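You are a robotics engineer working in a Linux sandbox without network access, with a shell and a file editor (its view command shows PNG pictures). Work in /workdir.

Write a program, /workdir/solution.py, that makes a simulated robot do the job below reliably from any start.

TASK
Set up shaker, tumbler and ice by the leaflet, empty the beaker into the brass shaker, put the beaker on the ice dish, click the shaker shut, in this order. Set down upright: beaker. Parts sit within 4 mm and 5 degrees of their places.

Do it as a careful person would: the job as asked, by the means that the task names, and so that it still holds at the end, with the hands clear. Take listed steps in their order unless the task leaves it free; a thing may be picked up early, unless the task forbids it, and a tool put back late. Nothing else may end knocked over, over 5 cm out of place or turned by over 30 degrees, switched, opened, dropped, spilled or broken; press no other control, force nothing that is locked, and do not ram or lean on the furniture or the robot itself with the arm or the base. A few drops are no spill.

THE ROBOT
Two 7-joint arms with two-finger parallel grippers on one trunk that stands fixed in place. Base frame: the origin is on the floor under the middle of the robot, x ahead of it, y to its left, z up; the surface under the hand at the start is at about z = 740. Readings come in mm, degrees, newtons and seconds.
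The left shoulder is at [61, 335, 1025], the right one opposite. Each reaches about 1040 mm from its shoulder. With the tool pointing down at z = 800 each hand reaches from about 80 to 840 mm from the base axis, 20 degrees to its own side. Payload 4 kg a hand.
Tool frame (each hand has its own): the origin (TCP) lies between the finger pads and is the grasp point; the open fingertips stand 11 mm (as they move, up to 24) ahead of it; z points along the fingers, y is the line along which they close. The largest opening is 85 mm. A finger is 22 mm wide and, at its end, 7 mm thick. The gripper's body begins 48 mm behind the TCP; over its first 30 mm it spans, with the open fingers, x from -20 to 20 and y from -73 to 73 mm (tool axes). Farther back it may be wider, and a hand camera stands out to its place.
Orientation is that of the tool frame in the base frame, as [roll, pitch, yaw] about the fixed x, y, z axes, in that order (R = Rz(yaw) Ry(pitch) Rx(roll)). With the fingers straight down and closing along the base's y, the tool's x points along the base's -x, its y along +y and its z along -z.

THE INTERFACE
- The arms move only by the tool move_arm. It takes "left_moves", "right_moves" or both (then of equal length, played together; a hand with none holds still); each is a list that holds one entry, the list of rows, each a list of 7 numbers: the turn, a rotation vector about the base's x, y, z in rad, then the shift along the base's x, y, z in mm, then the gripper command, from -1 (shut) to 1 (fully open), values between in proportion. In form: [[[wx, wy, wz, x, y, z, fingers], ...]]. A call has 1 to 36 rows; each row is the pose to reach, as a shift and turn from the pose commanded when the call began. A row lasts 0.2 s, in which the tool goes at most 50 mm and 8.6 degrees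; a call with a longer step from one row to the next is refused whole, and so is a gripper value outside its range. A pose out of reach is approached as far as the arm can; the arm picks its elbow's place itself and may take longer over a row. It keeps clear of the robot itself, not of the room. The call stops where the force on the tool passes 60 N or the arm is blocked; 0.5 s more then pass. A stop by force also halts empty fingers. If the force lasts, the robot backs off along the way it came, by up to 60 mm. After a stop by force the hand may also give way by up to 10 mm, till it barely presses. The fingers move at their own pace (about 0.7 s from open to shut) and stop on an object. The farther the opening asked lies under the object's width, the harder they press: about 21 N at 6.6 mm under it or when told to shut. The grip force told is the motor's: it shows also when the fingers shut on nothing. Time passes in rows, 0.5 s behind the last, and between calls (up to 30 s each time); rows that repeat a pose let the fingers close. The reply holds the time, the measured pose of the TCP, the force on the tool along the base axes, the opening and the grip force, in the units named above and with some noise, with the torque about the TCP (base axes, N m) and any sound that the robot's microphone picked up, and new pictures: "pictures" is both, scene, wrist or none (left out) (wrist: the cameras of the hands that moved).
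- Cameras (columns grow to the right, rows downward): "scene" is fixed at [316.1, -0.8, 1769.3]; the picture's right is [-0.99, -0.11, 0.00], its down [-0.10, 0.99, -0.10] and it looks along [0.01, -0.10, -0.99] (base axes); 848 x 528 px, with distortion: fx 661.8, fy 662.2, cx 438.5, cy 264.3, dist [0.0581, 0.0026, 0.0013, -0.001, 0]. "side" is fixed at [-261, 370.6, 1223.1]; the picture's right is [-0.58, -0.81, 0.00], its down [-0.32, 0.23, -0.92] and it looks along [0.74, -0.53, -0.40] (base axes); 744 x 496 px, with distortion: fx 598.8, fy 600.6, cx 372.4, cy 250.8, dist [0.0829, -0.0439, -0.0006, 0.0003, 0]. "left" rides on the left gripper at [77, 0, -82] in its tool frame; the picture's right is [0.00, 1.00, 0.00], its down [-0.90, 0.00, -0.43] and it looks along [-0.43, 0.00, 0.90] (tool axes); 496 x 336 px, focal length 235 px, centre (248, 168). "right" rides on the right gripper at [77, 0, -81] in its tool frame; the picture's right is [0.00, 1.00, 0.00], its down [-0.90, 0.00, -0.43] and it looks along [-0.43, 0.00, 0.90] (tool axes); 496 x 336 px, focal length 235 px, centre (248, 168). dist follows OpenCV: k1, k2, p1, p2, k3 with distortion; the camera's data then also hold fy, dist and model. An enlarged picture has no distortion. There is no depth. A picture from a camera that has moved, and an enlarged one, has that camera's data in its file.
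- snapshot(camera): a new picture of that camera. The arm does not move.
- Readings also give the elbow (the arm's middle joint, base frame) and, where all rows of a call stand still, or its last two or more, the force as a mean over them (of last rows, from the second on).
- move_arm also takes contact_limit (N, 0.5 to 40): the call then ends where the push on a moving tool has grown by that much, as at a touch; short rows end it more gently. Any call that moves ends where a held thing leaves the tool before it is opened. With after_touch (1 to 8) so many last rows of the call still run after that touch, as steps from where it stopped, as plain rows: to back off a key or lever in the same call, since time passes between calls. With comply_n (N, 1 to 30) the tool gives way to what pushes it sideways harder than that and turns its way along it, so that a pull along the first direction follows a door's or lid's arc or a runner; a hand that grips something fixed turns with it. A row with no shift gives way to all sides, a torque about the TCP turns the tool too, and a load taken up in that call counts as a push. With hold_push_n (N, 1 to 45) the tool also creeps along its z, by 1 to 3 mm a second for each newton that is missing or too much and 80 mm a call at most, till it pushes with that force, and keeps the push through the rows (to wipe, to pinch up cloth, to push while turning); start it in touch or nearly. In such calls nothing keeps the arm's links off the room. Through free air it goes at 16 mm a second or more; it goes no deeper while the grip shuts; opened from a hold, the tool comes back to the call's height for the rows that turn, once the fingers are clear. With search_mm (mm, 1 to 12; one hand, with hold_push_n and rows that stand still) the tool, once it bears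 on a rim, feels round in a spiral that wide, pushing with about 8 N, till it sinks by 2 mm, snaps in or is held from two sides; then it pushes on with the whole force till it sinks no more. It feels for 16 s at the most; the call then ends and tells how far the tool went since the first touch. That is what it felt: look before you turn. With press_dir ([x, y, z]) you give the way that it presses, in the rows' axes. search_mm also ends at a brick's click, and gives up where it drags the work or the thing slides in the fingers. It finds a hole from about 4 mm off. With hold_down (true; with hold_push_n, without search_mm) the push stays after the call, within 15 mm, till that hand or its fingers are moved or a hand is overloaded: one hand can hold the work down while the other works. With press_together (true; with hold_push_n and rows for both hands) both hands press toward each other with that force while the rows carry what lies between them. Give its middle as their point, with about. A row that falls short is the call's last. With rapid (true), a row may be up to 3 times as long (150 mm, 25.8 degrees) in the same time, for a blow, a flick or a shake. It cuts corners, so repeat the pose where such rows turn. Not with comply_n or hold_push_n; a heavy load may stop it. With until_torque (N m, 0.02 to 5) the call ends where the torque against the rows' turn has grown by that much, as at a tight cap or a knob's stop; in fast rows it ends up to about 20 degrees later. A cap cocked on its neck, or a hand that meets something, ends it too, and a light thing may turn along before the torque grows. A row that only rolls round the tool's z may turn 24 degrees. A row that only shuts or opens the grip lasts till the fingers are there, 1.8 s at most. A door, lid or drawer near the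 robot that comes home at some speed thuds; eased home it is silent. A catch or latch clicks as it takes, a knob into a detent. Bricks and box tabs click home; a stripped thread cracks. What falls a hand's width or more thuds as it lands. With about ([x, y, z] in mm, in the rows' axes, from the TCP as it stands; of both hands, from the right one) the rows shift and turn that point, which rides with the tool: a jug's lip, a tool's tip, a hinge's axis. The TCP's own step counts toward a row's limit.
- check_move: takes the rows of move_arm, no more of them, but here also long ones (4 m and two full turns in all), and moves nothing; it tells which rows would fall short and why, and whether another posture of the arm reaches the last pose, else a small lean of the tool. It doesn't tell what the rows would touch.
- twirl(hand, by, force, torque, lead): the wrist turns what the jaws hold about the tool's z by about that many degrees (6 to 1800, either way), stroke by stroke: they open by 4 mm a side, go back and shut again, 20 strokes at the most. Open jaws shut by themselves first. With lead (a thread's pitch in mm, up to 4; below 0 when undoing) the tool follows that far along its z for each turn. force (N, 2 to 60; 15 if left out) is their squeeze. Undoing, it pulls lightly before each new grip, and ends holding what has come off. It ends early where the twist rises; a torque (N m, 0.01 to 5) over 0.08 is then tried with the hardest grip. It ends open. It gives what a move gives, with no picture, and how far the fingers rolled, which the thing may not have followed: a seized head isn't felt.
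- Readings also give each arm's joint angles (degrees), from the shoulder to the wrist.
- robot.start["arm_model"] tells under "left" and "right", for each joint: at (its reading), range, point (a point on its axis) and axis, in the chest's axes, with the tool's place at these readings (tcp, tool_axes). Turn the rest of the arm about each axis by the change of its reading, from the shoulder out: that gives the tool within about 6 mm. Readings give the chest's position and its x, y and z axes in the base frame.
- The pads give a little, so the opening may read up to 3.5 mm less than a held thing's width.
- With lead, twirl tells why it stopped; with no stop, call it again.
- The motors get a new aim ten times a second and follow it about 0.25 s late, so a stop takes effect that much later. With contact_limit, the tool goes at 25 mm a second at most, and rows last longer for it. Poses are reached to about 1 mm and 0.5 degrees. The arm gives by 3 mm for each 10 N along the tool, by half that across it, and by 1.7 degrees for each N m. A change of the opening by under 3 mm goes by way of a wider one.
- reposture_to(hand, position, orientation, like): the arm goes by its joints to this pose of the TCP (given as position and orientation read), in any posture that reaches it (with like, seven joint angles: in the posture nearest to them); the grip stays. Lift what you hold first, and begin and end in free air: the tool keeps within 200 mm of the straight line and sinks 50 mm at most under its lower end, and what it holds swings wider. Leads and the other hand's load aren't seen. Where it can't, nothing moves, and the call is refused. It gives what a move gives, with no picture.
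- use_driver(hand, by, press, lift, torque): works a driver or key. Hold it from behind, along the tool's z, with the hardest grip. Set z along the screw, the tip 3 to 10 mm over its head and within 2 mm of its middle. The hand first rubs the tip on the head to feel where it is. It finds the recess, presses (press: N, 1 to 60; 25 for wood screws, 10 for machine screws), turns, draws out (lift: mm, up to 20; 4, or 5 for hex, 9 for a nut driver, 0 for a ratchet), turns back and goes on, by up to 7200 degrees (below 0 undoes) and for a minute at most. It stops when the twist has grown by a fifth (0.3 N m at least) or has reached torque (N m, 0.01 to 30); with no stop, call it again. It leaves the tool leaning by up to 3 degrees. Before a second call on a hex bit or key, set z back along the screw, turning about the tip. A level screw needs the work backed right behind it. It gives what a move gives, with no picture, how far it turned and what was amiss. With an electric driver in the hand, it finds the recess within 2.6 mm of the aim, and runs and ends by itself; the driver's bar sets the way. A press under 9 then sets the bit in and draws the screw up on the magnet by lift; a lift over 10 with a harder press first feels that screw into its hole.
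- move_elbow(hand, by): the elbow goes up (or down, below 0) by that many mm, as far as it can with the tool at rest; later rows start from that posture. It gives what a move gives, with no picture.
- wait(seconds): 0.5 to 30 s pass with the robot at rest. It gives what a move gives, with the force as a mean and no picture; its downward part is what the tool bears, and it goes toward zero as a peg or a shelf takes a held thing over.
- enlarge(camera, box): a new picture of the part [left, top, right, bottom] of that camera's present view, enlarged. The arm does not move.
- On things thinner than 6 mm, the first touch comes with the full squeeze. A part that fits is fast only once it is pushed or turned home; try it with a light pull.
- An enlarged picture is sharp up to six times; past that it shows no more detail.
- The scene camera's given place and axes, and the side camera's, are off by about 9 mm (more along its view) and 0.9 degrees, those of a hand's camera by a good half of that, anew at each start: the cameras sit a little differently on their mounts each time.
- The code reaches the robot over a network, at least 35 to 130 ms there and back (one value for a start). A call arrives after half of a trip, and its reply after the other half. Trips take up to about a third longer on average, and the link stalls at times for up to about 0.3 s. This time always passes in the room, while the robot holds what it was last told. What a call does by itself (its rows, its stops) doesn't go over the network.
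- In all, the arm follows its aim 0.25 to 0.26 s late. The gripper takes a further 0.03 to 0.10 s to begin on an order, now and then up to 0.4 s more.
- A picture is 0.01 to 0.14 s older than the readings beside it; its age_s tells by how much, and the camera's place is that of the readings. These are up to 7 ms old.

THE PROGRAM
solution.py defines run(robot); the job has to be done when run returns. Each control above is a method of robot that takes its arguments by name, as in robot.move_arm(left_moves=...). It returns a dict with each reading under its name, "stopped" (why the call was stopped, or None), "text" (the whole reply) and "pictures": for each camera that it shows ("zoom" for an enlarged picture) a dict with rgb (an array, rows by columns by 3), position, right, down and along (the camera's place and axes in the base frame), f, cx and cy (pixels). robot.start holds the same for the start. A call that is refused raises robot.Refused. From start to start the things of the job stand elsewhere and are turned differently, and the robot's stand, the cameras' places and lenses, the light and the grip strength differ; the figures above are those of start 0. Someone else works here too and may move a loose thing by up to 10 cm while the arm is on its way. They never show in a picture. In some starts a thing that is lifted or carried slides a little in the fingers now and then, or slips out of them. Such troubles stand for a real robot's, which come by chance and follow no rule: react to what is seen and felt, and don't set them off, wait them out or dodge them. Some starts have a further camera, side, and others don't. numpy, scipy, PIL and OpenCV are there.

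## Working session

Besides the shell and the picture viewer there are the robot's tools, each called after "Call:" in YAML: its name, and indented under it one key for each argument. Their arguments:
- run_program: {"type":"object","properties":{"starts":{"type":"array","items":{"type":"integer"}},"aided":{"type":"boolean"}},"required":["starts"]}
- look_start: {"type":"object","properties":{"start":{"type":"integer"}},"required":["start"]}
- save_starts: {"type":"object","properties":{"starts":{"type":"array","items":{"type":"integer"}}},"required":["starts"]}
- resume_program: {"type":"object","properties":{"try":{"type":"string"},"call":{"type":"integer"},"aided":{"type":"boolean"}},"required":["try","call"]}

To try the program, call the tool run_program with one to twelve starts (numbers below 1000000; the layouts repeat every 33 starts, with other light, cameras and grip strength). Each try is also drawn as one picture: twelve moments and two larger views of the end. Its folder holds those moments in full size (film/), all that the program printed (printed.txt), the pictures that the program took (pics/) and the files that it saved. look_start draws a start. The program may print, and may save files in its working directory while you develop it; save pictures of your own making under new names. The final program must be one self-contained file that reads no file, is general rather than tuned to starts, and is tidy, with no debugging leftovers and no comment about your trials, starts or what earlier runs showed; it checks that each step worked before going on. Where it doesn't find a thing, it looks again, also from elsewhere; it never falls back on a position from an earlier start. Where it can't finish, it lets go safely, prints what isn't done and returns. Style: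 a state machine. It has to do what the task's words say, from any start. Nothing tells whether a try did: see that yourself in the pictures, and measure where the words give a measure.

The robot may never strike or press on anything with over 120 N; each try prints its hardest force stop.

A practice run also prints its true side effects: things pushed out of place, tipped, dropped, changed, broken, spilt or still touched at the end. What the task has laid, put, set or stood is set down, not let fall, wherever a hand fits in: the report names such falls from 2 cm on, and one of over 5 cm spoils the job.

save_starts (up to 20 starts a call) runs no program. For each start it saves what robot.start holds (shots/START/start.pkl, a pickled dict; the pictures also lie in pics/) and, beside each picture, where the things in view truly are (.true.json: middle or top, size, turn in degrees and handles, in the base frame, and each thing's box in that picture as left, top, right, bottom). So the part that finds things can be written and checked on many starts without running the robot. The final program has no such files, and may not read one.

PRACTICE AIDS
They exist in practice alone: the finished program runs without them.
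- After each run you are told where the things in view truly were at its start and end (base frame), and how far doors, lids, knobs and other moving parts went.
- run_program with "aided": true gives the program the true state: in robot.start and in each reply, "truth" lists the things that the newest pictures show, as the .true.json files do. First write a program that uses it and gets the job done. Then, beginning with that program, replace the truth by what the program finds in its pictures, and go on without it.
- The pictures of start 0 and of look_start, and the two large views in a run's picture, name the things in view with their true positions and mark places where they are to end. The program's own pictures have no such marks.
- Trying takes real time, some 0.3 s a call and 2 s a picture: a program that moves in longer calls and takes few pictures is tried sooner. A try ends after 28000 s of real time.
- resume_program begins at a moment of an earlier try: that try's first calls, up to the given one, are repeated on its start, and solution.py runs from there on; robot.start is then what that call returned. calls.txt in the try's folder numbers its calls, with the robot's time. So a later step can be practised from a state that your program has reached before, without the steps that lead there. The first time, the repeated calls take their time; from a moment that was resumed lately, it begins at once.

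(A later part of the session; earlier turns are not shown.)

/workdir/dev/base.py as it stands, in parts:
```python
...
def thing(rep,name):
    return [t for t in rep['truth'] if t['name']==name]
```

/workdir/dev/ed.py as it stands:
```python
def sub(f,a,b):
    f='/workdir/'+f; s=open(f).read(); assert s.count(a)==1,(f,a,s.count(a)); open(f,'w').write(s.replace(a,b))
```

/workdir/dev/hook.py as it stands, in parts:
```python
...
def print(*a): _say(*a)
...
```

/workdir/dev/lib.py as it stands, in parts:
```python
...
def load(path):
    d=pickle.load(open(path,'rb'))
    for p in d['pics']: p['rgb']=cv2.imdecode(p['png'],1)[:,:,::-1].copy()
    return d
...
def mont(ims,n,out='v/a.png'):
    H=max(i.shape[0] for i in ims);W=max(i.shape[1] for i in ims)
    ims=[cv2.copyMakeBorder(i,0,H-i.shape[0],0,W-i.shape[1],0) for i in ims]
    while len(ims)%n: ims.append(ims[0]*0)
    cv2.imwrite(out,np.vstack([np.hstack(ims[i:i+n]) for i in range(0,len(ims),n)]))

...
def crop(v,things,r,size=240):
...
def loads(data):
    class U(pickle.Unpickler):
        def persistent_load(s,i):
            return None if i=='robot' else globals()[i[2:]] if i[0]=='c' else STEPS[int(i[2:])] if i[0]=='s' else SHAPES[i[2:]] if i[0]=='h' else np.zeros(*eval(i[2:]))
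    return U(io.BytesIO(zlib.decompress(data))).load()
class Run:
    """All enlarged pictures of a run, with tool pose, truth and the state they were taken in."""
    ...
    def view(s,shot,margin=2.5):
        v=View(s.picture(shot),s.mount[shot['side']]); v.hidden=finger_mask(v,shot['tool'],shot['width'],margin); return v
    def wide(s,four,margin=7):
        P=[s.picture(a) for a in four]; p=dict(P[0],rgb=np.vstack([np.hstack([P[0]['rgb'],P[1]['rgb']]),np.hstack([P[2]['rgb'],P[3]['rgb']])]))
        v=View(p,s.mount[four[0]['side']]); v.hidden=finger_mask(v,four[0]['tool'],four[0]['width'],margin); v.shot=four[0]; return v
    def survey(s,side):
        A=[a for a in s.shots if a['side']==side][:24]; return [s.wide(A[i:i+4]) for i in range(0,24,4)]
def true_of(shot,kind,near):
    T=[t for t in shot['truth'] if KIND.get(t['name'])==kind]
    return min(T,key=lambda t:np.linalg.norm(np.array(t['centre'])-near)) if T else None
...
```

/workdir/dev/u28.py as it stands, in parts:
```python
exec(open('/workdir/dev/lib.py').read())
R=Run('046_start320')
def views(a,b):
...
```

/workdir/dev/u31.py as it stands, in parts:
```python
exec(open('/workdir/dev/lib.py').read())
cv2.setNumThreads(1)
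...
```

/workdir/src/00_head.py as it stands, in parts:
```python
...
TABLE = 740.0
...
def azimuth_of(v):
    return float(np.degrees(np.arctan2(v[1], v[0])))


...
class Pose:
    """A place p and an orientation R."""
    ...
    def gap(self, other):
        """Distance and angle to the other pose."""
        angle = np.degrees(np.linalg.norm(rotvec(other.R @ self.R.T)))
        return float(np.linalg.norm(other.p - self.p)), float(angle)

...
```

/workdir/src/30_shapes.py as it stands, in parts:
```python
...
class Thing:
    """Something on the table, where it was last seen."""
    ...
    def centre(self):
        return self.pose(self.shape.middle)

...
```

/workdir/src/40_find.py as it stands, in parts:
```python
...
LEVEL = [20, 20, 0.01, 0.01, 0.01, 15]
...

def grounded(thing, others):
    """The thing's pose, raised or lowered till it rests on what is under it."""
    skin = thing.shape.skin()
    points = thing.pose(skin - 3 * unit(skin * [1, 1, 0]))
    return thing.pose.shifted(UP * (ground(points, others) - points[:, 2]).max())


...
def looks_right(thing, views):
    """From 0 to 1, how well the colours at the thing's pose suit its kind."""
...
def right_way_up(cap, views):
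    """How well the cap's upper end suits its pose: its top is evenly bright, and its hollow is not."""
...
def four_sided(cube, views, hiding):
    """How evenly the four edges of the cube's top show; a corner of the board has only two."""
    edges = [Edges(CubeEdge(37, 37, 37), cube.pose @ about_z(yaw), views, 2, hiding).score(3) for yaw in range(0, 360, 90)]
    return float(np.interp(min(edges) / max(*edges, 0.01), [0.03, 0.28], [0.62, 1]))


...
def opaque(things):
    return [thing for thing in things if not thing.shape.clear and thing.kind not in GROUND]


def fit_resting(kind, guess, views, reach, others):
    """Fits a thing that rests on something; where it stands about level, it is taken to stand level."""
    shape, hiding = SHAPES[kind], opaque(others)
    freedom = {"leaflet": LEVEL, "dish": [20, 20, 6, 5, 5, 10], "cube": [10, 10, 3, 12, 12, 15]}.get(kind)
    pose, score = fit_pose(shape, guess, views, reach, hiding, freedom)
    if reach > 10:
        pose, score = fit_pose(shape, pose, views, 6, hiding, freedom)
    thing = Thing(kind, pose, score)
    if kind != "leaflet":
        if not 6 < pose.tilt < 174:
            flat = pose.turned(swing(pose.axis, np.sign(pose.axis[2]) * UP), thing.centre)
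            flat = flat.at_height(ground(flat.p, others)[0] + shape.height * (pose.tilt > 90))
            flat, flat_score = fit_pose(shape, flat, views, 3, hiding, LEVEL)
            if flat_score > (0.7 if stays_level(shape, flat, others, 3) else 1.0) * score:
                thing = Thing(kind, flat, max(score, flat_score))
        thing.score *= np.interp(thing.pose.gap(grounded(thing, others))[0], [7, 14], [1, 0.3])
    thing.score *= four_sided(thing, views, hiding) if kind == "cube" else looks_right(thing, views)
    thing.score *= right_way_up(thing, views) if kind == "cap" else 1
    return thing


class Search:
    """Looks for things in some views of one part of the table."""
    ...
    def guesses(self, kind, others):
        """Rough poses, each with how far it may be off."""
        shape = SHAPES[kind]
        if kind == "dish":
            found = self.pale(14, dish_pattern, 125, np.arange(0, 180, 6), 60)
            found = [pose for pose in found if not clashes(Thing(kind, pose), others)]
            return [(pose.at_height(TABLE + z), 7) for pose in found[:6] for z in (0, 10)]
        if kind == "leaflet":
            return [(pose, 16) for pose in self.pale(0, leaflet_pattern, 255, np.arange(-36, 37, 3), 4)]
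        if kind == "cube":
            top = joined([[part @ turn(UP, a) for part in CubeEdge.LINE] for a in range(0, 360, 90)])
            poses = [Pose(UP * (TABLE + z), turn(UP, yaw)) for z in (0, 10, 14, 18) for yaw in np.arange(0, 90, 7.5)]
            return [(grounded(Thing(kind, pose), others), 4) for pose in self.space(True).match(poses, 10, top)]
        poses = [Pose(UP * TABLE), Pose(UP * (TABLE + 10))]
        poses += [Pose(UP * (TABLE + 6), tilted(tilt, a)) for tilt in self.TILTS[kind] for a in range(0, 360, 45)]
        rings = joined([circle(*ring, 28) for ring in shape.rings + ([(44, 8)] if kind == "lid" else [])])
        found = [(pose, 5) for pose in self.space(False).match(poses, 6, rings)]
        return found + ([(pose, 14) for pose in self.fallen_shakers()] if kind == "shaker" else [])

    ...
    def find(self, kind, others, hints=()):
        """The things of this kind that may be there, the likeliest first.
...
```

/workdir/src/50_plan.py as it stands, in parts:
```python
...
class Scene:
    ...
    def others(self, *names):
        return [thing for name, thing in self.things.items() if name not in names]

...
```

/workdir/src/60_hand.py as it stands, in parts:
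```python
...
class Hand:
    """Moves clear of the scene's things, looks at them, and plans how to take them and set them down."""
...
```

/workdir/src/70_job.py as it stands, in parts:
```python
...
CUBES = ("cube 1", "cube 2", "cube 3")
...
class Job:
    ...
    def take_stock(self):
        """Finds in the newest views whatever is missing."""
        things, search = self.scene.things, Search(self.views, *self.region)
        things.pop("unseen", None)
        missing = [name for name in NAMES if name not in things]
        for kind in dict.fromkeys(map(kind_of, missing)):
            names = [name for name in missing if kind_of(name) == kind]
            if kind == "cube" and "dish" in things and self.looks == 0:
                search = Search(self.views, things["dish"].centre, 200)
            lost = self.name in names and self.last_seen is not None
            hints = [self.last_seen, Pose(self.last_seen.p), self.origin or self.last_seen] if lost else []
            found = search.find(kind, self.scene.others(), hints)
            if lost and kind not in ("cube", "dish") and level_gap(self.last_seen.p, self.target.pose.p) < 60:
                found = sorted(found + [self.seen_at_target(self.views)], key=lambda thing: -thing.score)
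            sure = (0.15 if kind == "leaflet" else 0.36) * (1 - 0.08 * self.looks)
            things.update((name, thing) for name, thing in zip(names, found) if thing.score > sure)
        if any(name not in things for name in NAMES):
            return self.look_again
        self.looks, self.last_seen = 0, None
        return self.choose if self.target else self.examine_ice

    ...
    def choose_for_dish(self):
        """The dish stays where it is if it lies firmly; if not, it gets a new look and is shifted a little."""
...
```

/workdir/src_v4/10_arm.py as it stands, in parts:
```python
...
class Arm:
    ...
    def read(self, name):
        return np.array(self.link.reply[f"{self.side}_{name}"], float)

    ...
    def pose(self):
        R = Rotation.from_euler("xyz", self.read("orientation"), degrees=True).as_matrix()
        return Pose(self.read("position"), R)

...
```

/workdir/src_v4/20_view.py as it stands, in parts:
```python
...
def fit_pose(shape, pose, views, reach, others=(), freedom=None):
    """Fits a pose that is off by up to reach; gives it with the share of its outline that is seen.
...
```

```bash
cd /workdir && cat > dev/u32.py <<'E'
exec(open('/workdir/dev/lib.py').read())
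R=Run('046_start320'); Hand.park=lambda s:None
def views(a,b):
    A=[s for s in R.shots if a<s['call']<=b]; return [R.wide(A[i:i+4]) for i in range(0,len(A),4)]
d0=R.job.scene['dish']; print('survey',d0.centre,d0.pose.tilt,azimuth_of(d0.pose.axis),d0.score)
ims=[]
for a,b in ((211,231),(283,303),(303,323),(323,343)):
    j=loads([c for c in R.ck if c[1]=='look_again' and a<=c[0]<b][0][3]); oth=j.scene.others('dish')
    V=views(a,b); tr=true_of(V[-1].shot,'dish',np.array([349,91,752.])); print(len(V),tr and (tr['centre'],tr['tilt']))
    place=np.append(j.last_seen.p[:2],TABLE+25); S=Search(V,place,190)
    F=S.find('dish',oth,[j.last_seen,Pose(j.last_seen.p),j.last_seen])
    for t in F[:1]: print('  ',t.centre,round(t.pose.tilt),round(azimuth_of(t.pose.axis)),round(t.score,2),'grounded',grounded(t,oth)(t.shape.middle))
    t=Thing('dish',*fit_pose(d0.shape,d0.pose,V,3,opaque(oth),LEVEL)); print('   as before',t.centre,t.score,looks_right(t,V))
    ims+=[crop(v,[F[0] if F else t],115,300) for v in V]
mont([i for i in ims if i is not None][:6],6)
E
python3 dev/u32.py
```

```text
survey [348.24  91.91 753.17] 9.465029026042803 176.92969530699426 0.5568994352364688
3 ([349.0, 91.0, 752.0], 9)
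   [347.99  91.13 752.84] 11 -175 0.52 grounded [347.99  91.13 755.18]
   as before [348.31  91.82 753.16] 0.5092102122821717 1.0
3 ([349.0, 91.0, 752.0], 9)
   [347.94  91.29 750.46] 10 -165 0.51 grounded [347.94  91.29 756.66]
   as before [348.28  92.   753.17] 0.515295818022599 1.0
3 ([349.0, 91.0, 752.0], 9)
   [348.11  91.6  750.21] 10 -166 0.55 grounded [348.11  91.6  755.57]
   as before [348.3   91.97 753.16] 0.5349479681585234 1.0
3 ([349.0, 91.0, 752.0], 9)
   [348.25  91.38 752.91] 11 -177 0.58 grounded [348.25  91.38 754.15]
   as before [348.33  92.01 753.16] 0.5203219341543373 1.0
```

View /workdir/v/a.png

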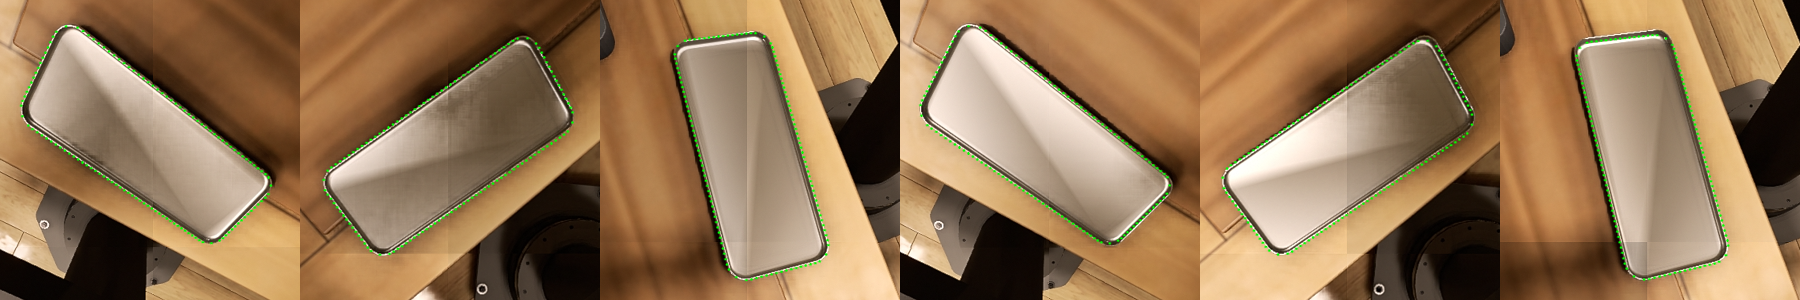

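```bash
cd /workdir && cat >> dev/u32.py <<'E'
E
python3 - <<'E'
s=open('/workdir/dev/u32.py').read()
s=s.replace("    t=Thing('dish',*fit","    j.scene.things['dish']=F[0]; j.tries=1; print('   ->',j.choose_for_dish().__name__)\n    t=Thing('dish',*fit")
open('/workdir/dev/u32.py','w').write(s)
E
python3 dev/u32.py | grep -e "->"; sleep 480; wc -l /tmp/cu?.txt
```

```text
   -> approach
   -> approach
   -> approach
   -> approach
   21 /tmp/cu0.txt
   21 /tmp/cu1.txt
   42 total
```

```bash
cd /workdir && while pgrep -f u31.py >/dev/null; do sleep 10; done; cat /tmp/ce?.txt; cat > dev/u33.py <<'E'
import numpy as np
D=[eval(l) for f in ('/tmp/cu0.txt','/tmp/cu1.txt') for l in open(f)]
print(len(D),[(d[0],d[1],d[2]) for d in D if d[2]!='choose'])
for k in D[0][5]:
    new=np.array([d[5][k][0] for d in D if d[5][k][0]]); old=np.array([d[5][k][1] for d in D])
    print(k,'err new mean %.1f max %.1f old mean %.1f max %.1f | tilt max %.0f old %.0f | min score %.2f old %.2f'%(new[:,0].mean(),new[:,0].max(),old[:,0].mean(),old[:,0].max(),new[:,1].max(),old[:,1].max(),new[:,2].min(),old[:,2].min()))
for d in D:
    for k,(a,b) in d[5].items():
        if a is None or a[0]>4 or a[1]>4: print(d[0],k,a and np.round(a,2),np.round(b,2))
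E
python3 dev/u33.py
```

```text
56 [('032_start149', 'look_again', None)]
dish err new mean 1.3 max 6.7 old mean 5.3 max 176.9 | tilt max 3 old 5 | min score 0.40 old 0.37
shaker err new mean 1.3 max 2.6 old mean 1.3 max 2.7 | tilt max 1 old 1 | min score 0.47 old 0.47
beaker err new mean 1.2 max 3.1 old mean 1.2 max 3.0 | tilt max 0 old 0 | min score 0.56 old 0.54
lid err new mean 1.1 max 2.6 old mean 1.1 max 2.6 | tilt max 2 old 1 | min score 0.53 old 0.52
strainer err new mean 1.1 max 3.5 old mean 1.5 max 8.6 | tilt max 1 old 6 | min score 0.51 old 0.44
tumbler err new mean 1.0 max 2.2 old mean 1.0 max 2.2 | tilt max 1 old 1 | min score 0.58 old 0.57
cap err new mean 1.1 max 2.3 old mean 1.1 max 2.3 | tilt max 2 old 2 | min score 0.51 old 0.50
cube 1 err new mean 1.2 max 4.8 old mean 1.2 max 3.6 | tilt max 2 old 2 | min score 0.47 old 0.47
cube 2 err new mean 1.2 max 2.2 old mean 3.9 max 143.1 | tilt max 90 old 90 | min score 0.43 old 0.31
cube 3 err new mean 1.4 max 3.6 old mean 9.1 max 147.1 | tilt max 90 old 90 | min score 0.42 old 0.08
036_start254 cube 2 [ 1.76 90.    0.54] [ 1.72 90.    0.52]
036_start254 cube 3 [ 0.53 90.    0.51] [ 0.54 90.    0.51]
033_start221 cube 2 [ 1.17 90.    0.53] [ 2.28 90.    0.52]
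033_start221 cube 3 [ 2.11 90.    0.51] [ 1.18 90.    0.51]
046_start320 cube 2 [ 0.51 90.    0.52] [ 0.51 90.    0.52]
046_start320 cube 3 [ 2.05 90.    0.52] [ 2.08 90.    0.51]
046_start314 cube 3 [ 1.17 90.    0.42] [143.22   0.68   0.41]
036_start287 cube 2 [ 0.83 90.    0.5 ] [ 1.38 90.    0.49]
036_start287 cube 3 [ 1.41 90.    0.5 ] [ 0.84 90.    0.5 ]
036_start182 dish [6.69 2.64 0.4 ] [5.72 1.4  0.4 ]
036_start182 cube 2 [ 0.9  90.    0.51] [ 0.88 90.    0.5 ]
033_start188 cube 2 [ 1.35 90.    0.51] [ 1.35 90.    0.5 ]
033_start188 cube 3 [ 2.94 90.    0.48] [ 2.57 90.    0.48]
033_start158 cube 1 [4.84 0.44 0.53] [1.51 0.   0.51]
032_start155 cube 2 [ 1.6  90.    0.47] [ 1.59 90.    0.46]
032_start155 cube 3 [ 0.52 90.    0.44] [ 0.51 90.    0.44]
032_start149 cube 2 [ 2.24 90.    0.43] [143.1    6.61   0.31]
032_start149 cube 3 None [ 2.23 90.    0.42]
```

```bash
cd /workdir && cat > dev/u34.py <<'E'
exec(open('/workdir/dev/lib.py').read())
R=Run('033_start158'); j=R.job
V=R.survey('right')+R.survey('left'); C=[R.view(s) for s in [s for s in R.shots if s['call']<=R.ck[0][0]][48:]]
print([(t['centre'],t['tilt']) for t in R.shots[50]['truth'] if 'cube' in t['name']])
oth=[t for k,t in j.scene.things.items() if not k.startswith('cube')]
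for n in CUBES: t=j.scene[n]; print('old',t.centre,round(t.pose.tilt),t.score, grounded(t,oth)(t.shape.middle))
F=Search(V+C,j.scene['dish'].centre,200).find('cube',oth,[j.scene[n].pose for n in CUBES])
for t in F[:4]: print('new',t.centre,round(t.pose.tilt),t.score, grounded(t,oth)(t.shape.middle))
mont([crop(v,F[:3],100,500) for v in C],3)
E
python3 dev/u34.py
```

```text
[([304.0, 320.0, 776.0], 13), ([304.0, 258.0, 776.0], 13), ([344.0, 222.0, 772.0], 0)]
old [343.36 223.27 772.51] 0 0.5144491944163578 [343.36 223.27 772.51]
old [302.79 259.48 775.44] 12 0.49238696250630043 [302.79 259.48 775.69]
old [302.42 320.46 768.13] 13 0.4401986556681044 [302.42 320.46 775.89]
new [303.2  320.48 773.01] 14 0.5271104873375034 [303.2  320.48 776.42]
new [343.37 223.14 772.51] 0 0.51816190337298 [343.37 223.14 772.51]
new [302.73 259.52 775.5 ] 11 0.5112839648219556 [302.73 259.52 775.53]
new [308.15 222.01 778.09] 10 0.30751854124357647 [308.15 222.01 776.16]
```

View /workdir/v/a.png

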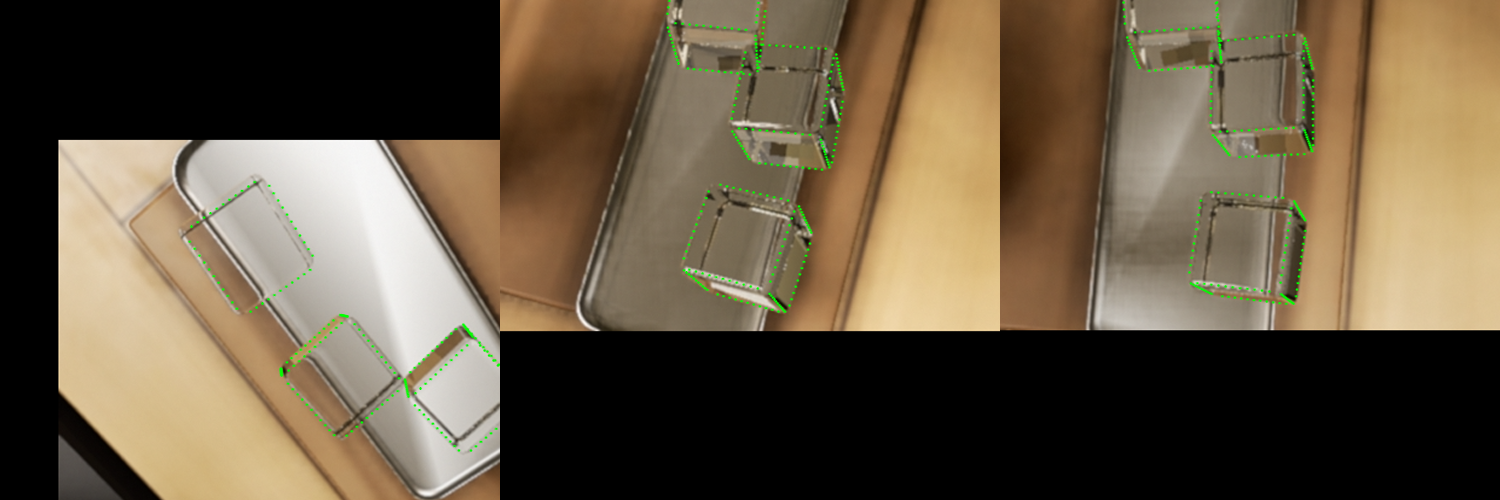

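```bash
cd /workdir && cat > dev/u35.py <<'E'
exec(open('/workdir/dev/lib.py').read())
for r in sorted(glob.glob('runs/0[2-4]*')):
    if not os.path.exists(r+'/log.pkl'): continue
    try:
        L=pickle.load(open(r+'/log.pkl','rb')); c=L['ck'][0]
        if c[0]>125: continue
        j=loads(c[3])
    except Exception as e: continue
    T=[t for _,_,x in L['log'][:c[0]] if isinstance(x,dict) for t in x.get('truth',[]) if 'cube' in t['name']]
    if not T: continue
    oth=[t for k,t in j.scene.things.items() if not k.startswith('cube')]
    for n in CUBES:
        t=j.scene[n]; u=min(T,key=lambda u:np.linalg.norm(t.centre-u['centre']))
        e=t.centre[2]-u['centre'][2]; g=grounded(t,oth)(t.shape.middle)[2]-u['centre'][2]
        if (t.pose.tilt>1 or abs(e)>1.5) and np.linalg.norm(t.centre-u['centre'])<20: print(r[5:],'t%.0f/%d fit %.1f grounded %.1f'%(t.pose.tilt,u['tilt'],e,g))
E
python3 dev/u35.py
```

```text
027_start66 t0/0 fit -3.5 grounded -3.5
027_start66 t0/0 fit -3.5 grounded -3.5
027_start66 t0/0 fit -3.5 grounded -3.5
032_start139 t1/0 fit -0.5 grounded 0.9Traceback (most recent call last):
  File "/workdir/dev/u35.py", line 13, in <module>
    t=j.scene[n]; u=min(T,key=lambda u:np.linalg.norm(t.centre-u['centre']))
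      ~~~~~~~^^^
  File "/workdir/src/50_plan.py", line 161, in __getitem__
    return self.things[name]
           ~~~~~~~~~~~^^^^^^
KeyError: 'cube 3'
```

```bash
cd /workdir && sed -i 's/    for n in CUBES:/    for n in [n for n in CUBES if n in j.scene.things]:/' dev/u35.py && python3 dev/u35.py; grep -h "ice \[\|stock" runs/027_start66/log.txt | head -2 | cut -c1-300
```

```text
027_start66 t0/0 fit -3.5 grounded -3.5
027_start66 t0/0 fit -3.5 grounded -3.5
027_start66 t0/0 fit -3.5 grounded -3.5
032_start139 t1/0 fit -0.5 grounded 0.9
032_start144 t2/0 fit -0.9 grounded 0.5
032_start144 t0/13 fit -3.5 grounded -3.5
032_start155 t1/0 fit -0.9 grounded 1.0
033_start158 t12/13 fit -0.6 grounded -0.3
033_start158 t13/13 fit -7.9 grounded -0.1
033_start160 t11/12 fit -1.1 grounded -0.2
033_start221 t2/0 fit -1.2 grounded 1.2
036_start134 t10/0 fit -1.6 grounded 3.8
036_start182 t14/11 fit -0.6 grounded -2.9
046_start314 t11/11 fit -1.0 grounded 1.3
046_start323 t13/13 fit -8.7 grounded -0.2
046_start323 t13/13 fit -2.2 grounded 0.0
[92s #86] stock stand 1.00 [ 368. -120.  760.] t0 | leaflet 0.19 [ 651. -113.  806.] t0 | dish 0.37 [128. 112. 744.] t0 | shaker 0.50 [548.  -8. 799.] t57 | beaker 0.60 [453. 150. 806.] t0 | lid 0.66 [ 316. -299.  779.] t0 | strainer 0.65 [ 497. -148.  760.] t11 | tumbler 0.62 [ 433. -391.  786.] t0
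[131s #97] ice [(0.55, 'err[ 0.2  0.7 -3.5] t0/0 y-1'), (0.48, 'err[-0.6  0.1 -3.5] t0/0 y-1'), (0.52, 'err[-0.3  0.7 -3.5] t0/0 y-1')]
```

```bash
cd /workdir && cat > /tmp/e.py <<'E'
exec(open('dev/ed.py').read())
sub('src/40_find.py','''        thing.score *= np.interp(thing.pose.gap(grounded(thing, others))[0], [7, 14], [1, 0.3])
''','''        resting = grounded(thing, others)
        thing.score *= np.interp(thing.pose.gap(resting)[0], [7, 14], [1, 0.3])
''')
sub('src/40_find.py','''    thing.score *= right_way_up(thing, views) if kind == "cap" else 1
    return thing
''','''    thing.score *= right_way_up(thing, views) if kind == "cap" else 1
    return Thing(kind, resting, thing.score) if kind == "cube" else thing
''')
E
python3 /tmp/e.py; sed -n '/^def fit_resting/,/^class Search/p' src/40_find.py
```

```text
def fit_resting(kind, guess, views, reach, others):
    """Fits a thing that rests on something; where it stands about level, it is taken to stand level."""
    shape, hiding = SHAPES[kind], opaque(others)
    freedom = {"leaflet": LEVEL, "dish": [20, 20, 6, 5, 5, 10], "cube": [10, 10, 3, 12, 12, 15]}.get(kind)
    pose, score = fit_pose(shape, guess, views, reach, hiding, freedom)
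    if reach > 10:
        pose, score = fit_pose(shape, pose, views, 6, hiding, freedom)
    thing = Thing(kind, pose, score)
    if kind != "leaflet":
        if not 6 < pose.tilt < 174:
            flat = pose.turned(swing(pose.axis, np.sign(pose.axis[2]) * UP), thing.centre)
            flat = flat.at_height(ground(flat.p, others)[0] + shape.height * (pose.tilt > 90))
            flat, flat_score = fit_pose(shape, flat, views, 3, hiding, LEVEL)
            if flat_score > (0.7 if stays_level(shape, flat, others, 3) else 1.0) * score:
                thing = Thing(kind, flat, max(score, flat_score))
        resting = grounded(thing, others)
        thing.score *= np.interp(thing.pose.gap(resting)[0], [7, 14], [1, 0.3])
    thing.score *= four_sided(thing, views, hiding) if kind == "cube" else looks_right(thing, views)
    thing.score *= right_way_up(thing, views) if kind == "cap" else 1
    return Thing(kind, resting, thing.score) if kind == "cube" else thing


class Search:
```

```bash
cd /workdir && cat > /tmp/e.py <<'E'
exec(open('dev/ed.py').read())
sub('src/40_find.py','''    thing.score *= four_sided(thing, views, hiding) if kind == "cube" else looks_right(thing, views)
    thing.score *= right_way_up(thing, views) if kind == "cap" else 1
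    return Thing(kind, resting, thing.score) if kind == "cube" else thing
''','''    if kind == "cube":
        return Thing(kind, resting if pose.tilt > 6 else thing.pose, thing.score * four_sided(thing, views, hiding))
    thing.score *= looks_right(thing, views) * (right_way_up(thing, views) if kind == "cap" else 1)
    return thing
''')
E
python3 /tmp/e.py; ./build.sh dev
```

```text
2401 solution.py
```

Call:
run_program:
  starts: [327,314,353,310,309,325,356]
  aided: true

```text
start 327: the program ran to its end; ended at 572 s after 366 calls; force stops 0; side effects: none; picture: runs/047_start327/film.png
truly, at the start (base frame, mm): brass shaker middle [799.0, 102.0, 796.0], turned 87.0 degrees; low tumbler middle [748.0, -45.0, 781.0], turned 164.0 degrees; big ice cube middle [555.0, 270.0, 772.0], turned -3.0 degrees; big ice cube middle [555.0, 208.0, 772.0], turned 4.0 degrees; big ice cube middle [555.0, 146.0, 772.0], turned -1.0 degrees; beaker middle [716.0, 275.0, 806.0], turned 79.0 degrees; ice dish middle [555.0, 208.0, 754.0], turned -90.0 degrees; strainer insert middle [760.0, -289.0, 754.0], turned 161.0 degrees; domed shaker lid middle [481.0, -304.0, 775.0], turned -103.0 degrees; shaker cap middle [645.0, -392.0, 752.0], turned -87.0 degrees
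truly, at the end (base frame, mm): brass shaker middle [617.0, 30.0, 817.0], turned 93.0 degrees; low tumbler middle [617.0, -75.0, 794.0], turned -131.0 degrees; big ice cube middle [617.0, 30.0, 780.0], turned 0.0 degrees; big ice cube middle [617.0, 30.0, 817.0], turned 0.0 degrees; big ice cube middle [618.0, -76.0, 784.0], turned 0.0 degrees; beaker middle [554.0, 207.0, 810.0], turned 80.0 degrees; ice dish middle [555.0, 208.0, 754.0], turned -90.0 degrees; strainer insert middle [617.0, 30.0, 882.0], turned -176.0 degrees; domed shaker lid middle [617.0, 30.0, 896.0], turned -127.0 degrees; shaker cap middle [617.0, 30.0, 919.0], turned -87.0 degrees
The job is done. real 1139 mem 439

start 314: the program ran to its end; ended at 599 s after 415 calls; force stops 0; side effects: none; picture: runs/047_start314/film.png
truly, at the start (base frame, mm): brass shaker middle [548.0, 72.0, 809.0], turned -78.0 degrees; low tumbler middle [589.0, -284.0, 783.0], turned 107.0 degrees; big ice cube middle [404.0, 172.0, 776.0], turned -3.0 degrees; big ice cube middle [408.0, 82.0, 768.0], turned 2.0 degrees; big ice cube middle [405.0, 45.0, 768.0], turned 1.0 degrees; beaker middle [568.0, 251.0, 796.0], turned -96.0 degrees; ice dish middle [425.0, 214.0, 754.0], turned -82.0 degrees; strainer insert middle [585.0, -169.0, 761.0], turned 82.0 degrees; domed shaker lid middle [515.0, -486.0, 774.0], turned -172.0 degrees; shaker cap middle [319.0, -419.0, 752.0], turned -5.0 degrees; slate stand middle [468.0, -120.0, 760.0], turned -90.0 degrees; shaker board middle [468.0, -120.0, 745.0], turned -90.0 degrees
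truly, at the end (base frame, mm): brass shaker middle [470.0, -71.0, 817.0], turned -77.0 degrees; low tumbler middle [469.0, -173.0, 794.0], turned 90.0 degrees; big ice cube middle [475.0, -73.0, 780.0], turned -1.0 degrees; big ice cube middle [469.0, -172.0, 784.0], turned 0.0 degrees; big ice cube middle [475.0, -72.0, 817.0], turned 0.0 degrees; beaker middle [427.0, 190.0, 810.0], turned -103.0 degrees; ice dish middle [425.0, 190.0, 754.0], turned -82.0 degrees; strainer insert middle [469.0, -71.0, 882.0], turned 81.0 degrees; domed shaker lid middle [470.0, -71.0, 896.0], turned 177.0 degrees; shaker cap middle [470.0, -71.0, 919.0], turned -5.0 degrees
Trouble: the dish does not lie firmly
Trouble: the lid slipped out of the fingers
The job is done. real 1200 mem 440

start 353: the program ran to its end; ended at 569 s after 391 calls; force stops 0; side effects: none; picture: runs/047_start353/film.png
truly, at the start (base frame, mm): brass shaker middle [516.0, 60.0, 809.0], turned -90.0 degrees; low tumbler middle [572.0, -201.0, 786.0], turned 94.0 degrees; big ice cube middle [430.0, 167.0, 768.0], turned -161.0 degrees; big ice cube middle [435.0, 114.0, 768.0], turned -161.0 degrees; big ice cube middle [405.0, 46.0, 768.0], turned -1.0 degrees; beaker middle [518.0, 238.0, 796.0], turned -76.0 degrees; ice dish middle [349.0, 91.0, 752.0], turned 84.0 degrees; strainer insert middle [570.0, -364.0, 763.0], turned 115.0 degrees; domed shaker lid middle [435.0, -468.0, 776.0], turned -17.0 degrees; shaker cap middle [348.0, -171.0, 758.0], turned 81.0 degrees; slate stand middle [468.0, -120.0, 760.0], turned -90.0 degrees; shaker board middle [468.0, -120.0, 745.0], turned -90.0 degrees
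truly, at the end (base frame, mm): brass shaker middle [469.0, -73.0, 817.0], turned -89.0 degrees; low tumbler middle [467.0, -174.0, 794.0], turned 64.0 degrees; big ice cube middle [466.0, -173.0, 784.0], turned 144.0 degrees; big ice cube middle [470.0, -74.0, 817.0], turned -156.0 degrees; big ice cube middle [467.0, -74.0, 780.0], turned 1.0 degrees; beaker middle [379.0, 93.0, 810.0], turned -109.0 degrees; ice dish middle [380.0, 93.0, 754.0], turned 83.0 degrees; strainer insert middle [469.0, -73.0, 882.0], turned 115.0 degrees; domed shaker lid middle [469.0, -73.0, 896.0], turned -7.0 degrees; shaker cap middle [469.0, -73.0, 919.0], turned 85.0 degrees
Trouble: the dish does not lie firmly
The job is done. real 1139 mem 448

start 310: the program ran to its end; ended at 549 s after 340 calls; force stops 0; side effects: none; picture: runs/047_start310/film.png
truly, at the start (base frame, mm): brass shaker middle [557.0, 178.0, 804.0], turned -102.0 degrees; low tumbler middle [522.0, -145.0, 786.0], turned 171.0 degrees; big ice cube middle [355.0, 270.0, 772.0], turned -3.0 degrees; big ice cube middle [355.0, 208.0, 772.0], turned 4.0 degrees; big ice cube middle [355.0, 146.0, 772.0], turned -1.0 degrees; beaker middle [439.0, 308.0, 806.0], turned -84.0 degrees; ice dish middle [355.0, 208.0, 754.0], turned -90.0 degrees; strainer insert middle [514.0, -257.0, 763.0], turned 162.0 degrees; domed shaker lid middle [366.0, -200.0, 779.0], turned -90.0 degrees; shaker cap middle [331.0, -20.0, 762.0], turned 176.0 degrees; slate stand middle [418.0, -20.0, 760.0], turned -90.0 degrees; shaker board middle [418.0, -20.0, 745.0], turned -90.0 degrees
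truly, at the end (base frame, mm): brass shaker middle [416.0, 28.0, 817.0], turned -131.0 degrees; low tumbler middle [418.0, -75.0, 794.0], turned 172.0 degrees; big ice cube middle [419.0, -75.0, 784.0], turned 90.0 degrees; big ice cube middle [415.0, 29.0, 780.0], turned 0.0 degrees; big ice cube middle [414.0, 27.0, 817.0], turned 0.0 degrees; beaker middle [357.0, 209.0, 810.0], turned -122.0 degrees; ice dish middle [355.0, 208.0, 754.0], turned -90.0 degrees; strainer insert middle [416.0, 28.0, 882.0], turned 163.0 degrees; domed shaker lid middle [416.0, 28.0, 896.0], turned -89.0 degrees; shaker cap middle [416.0, 28.0, 919.0], turned 176.0 degrees
The job is done. real 1038 mem 420

start 309: the program ran to its end; ended at 596 s after 407 calls; force stops 0; side effects: none; picture: runs/047_start309/film.png
truly, at the start (base frame, mm): brass shaker middle [519.0, 39.0, 809.0], turned -140.0 degrees; low tumbler middle [560.0, -319.0, 776.0], turned -94.0 degrees; big ice cube middle [353.0, 120.0, 776.0], turned -3.0 degrees; big ice cube middle [353.0, 58.0, 776.0], turned 4.0 degrees; big ice cube middle [358.0, -3.0, 777.0], turned -1.0 degrees; beaker middle [427.0, 212.0, 796.0], turned 75.0 degrees; ice dish middle [325.0, 89.0, 754.0], turned -90.0 degrees; strainer insert middle [365.0, -538.0, 754.0], turned 92.0 degrees; domed shaker lid middle [277.0, -437.0, 775.0], turned -175.0 degrees; shaker cap middle [433.0, -455.0, 762.0], turned -19.0 degrees; slate stand middle [418.0, -170.0, 760.0], turned -90.0 degrees; shaker board middle [418.0, -170.0, 745.0], turned -90.0 degrees
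truly, at the end (base frame, mm): brass shaker middle [418.0, -122.0, 817.0], turned -156.0 degrees; low tumbler middle [418.0, -223.0, 794.0], turned -94.0 degrees; big ice cube middle [417.0, -122.0, 780.0], turned 0.0 degrees; big ice cube middle [418.0, -225.0, 784.0], turned 0.0 degrees; big ice cube middle [418.0, -123.0, 817.0], turned 0.0 degrees; beaker middle [331.0, 88.0, 810.0], turned 59.0 degrees; ice dish middle [331.0, 88.0, 754.0], turned -90.0 degrees; strainer insert middle [418.0, -122.0, 882.0], turned 116.0 degrees; domed shaker lid middle [418.0, -122.0, 896.0], turned -177.0 degrees; shaker cap middle [418.0, -122.0, 919.0], turned -19.0 degrees
Trouble: the dish does not lie firmly
The job is done. real 1140 mem 447

start 325: the program ran to its end; ended at 526 s after 342 calls; force stops 0; side effects: none; picture: runs/047_start325/film.png
truly, at the start (base frame, mm): brass shaker middle [535.0, 116.0, 809.0], turned -94.0 degrees; low tumbler middle [594.0, -235.0, 782.0], turned -5.0 degrees; big ice cube middle [405.0, 220.0, 772.0], turned -3.0 degrees; big ice cube middle [419.0, 162.0, 772.0], turned 8.0 degrees; big ice cube middle [404.0, 97.0, 776.0], turned -2.0 degrees; beaker middle [609.0, 223.0, 796.0], turned 67.0 degrees; ice dish middle [423.0, 169.0, 754.0], turned 97.0 degrees; strainer insert middle [564.0, -378.0, 763.0], turned -6.0 degrees; domed shaker lid middle [330.0, -143.0, 775.0], turned 123.0 degrees; shaker cap middle [404.0, -408.0, 759.0], turned -172.0 degrees; slate stand middle [468.0, -70.0, 760.0], turned -90.0 degrees; shaker board middle [468.0, -70.0, 745.0], turned -90.0 degrees
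truly, at the end (base frame, mm): brass shaker middle [469.0, -22.0, 817.0], turned -95.0 degrees; low tumbler middle [468.0, -122.0, 794.0], turned -23.0 degrees; big ice cube middle [468.0, -122.0, 784.0], turned -1.0 degrees; big ice cube middle [469.0, -21.0, 817.0], turned 0.0 degrees; big ice cube middle [469.0, -20.0, 780.0], turned 0.0 degrees; beaker middle [423.0, 170.0, 810.0], turned 42.0 degrees; ice dish middle [423.0, 169.0, 754.0], turned 97.0 degrees; strainer insert middle [470.0, -22.0, 882.0], turned -7.0 degrees; domed shaker lid middle [469.0, -22.0, 896.0], turned 124.0 degrees; shaker cap middle [469.0, -22.0, 919.0], turned -110.0 degrees
The job is done. real 1046 mem 446

start 356: the program ran to its end; ended at 538 s after 351 calls; force stops 0; side effects: none; picture: runs/047_start356/film.png
truly, at the start (base frame, mm): brass shaker middle [518.0, 187.0, 799.0], turned 82.0 degrees; low tumbler middle [493.0, -10.0, 782.0], turned -94.0 degrees; big ice cube middle [304.0, 320.0, 776.0], turned -3.0 degrees; big ice cube middle [304.0, 258.0, 776.0], turned 5.0 degrees; big ice cube middle [344.0, 222.0, 772.0], turned 10.0 degrees; beaker middle [459.0, 327.0, 806.0], turned 151.0 degrees; ice dish middle [332.0, 271.0, 754.0], turned -89.0 degrees; strainer insert middle [412.0, -309.0, 761.0], turned -112.0 degrees; domed shaker lid middle [230.0, -120.0, 775.0], turned -178.0 degrees; shaker cap middle [504.0, -134.0, 752.0], turned 12.0 degrees; slate stand middle [368.0, 30.0, 760.0], turned -90.0 degrees; shaker board middle [368.0, 30.0, 745.0], turned -90.0 degrees
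truly, at the end (base frame, mm): brass shaker middle [368.0, 78.0, 817.0], turned 82.0 degrees; low tumbler middle [368.0, -22.0, 794.0], turned -116.0 degrees; big ice cube middle [371.0, 79.0, 780.0], turned 1.0 degrees; big ice cube middle [369.0, -22.0, 784.0], turned -1.0 degrees; big ice cube middle [371.0, 77.0, 817.0], turned 1.0 degrees; beaker middle [332.0, 269.0, 810.0], turned 151.0 degrees; ice dish middle [332.0, 271.0, 754.0], turned -89.0 degrees; strainer insert middle [368.0, 78.0, 882.0], turned -104.0 degrees; domed shaker lid middle [368.0, 78.0, 896.0], turned 168.0 degrees; shaker cap middle [368.0, 78.0, 919.0], turned 12.0 degrees
The job is done. real 1024 mem 439
```

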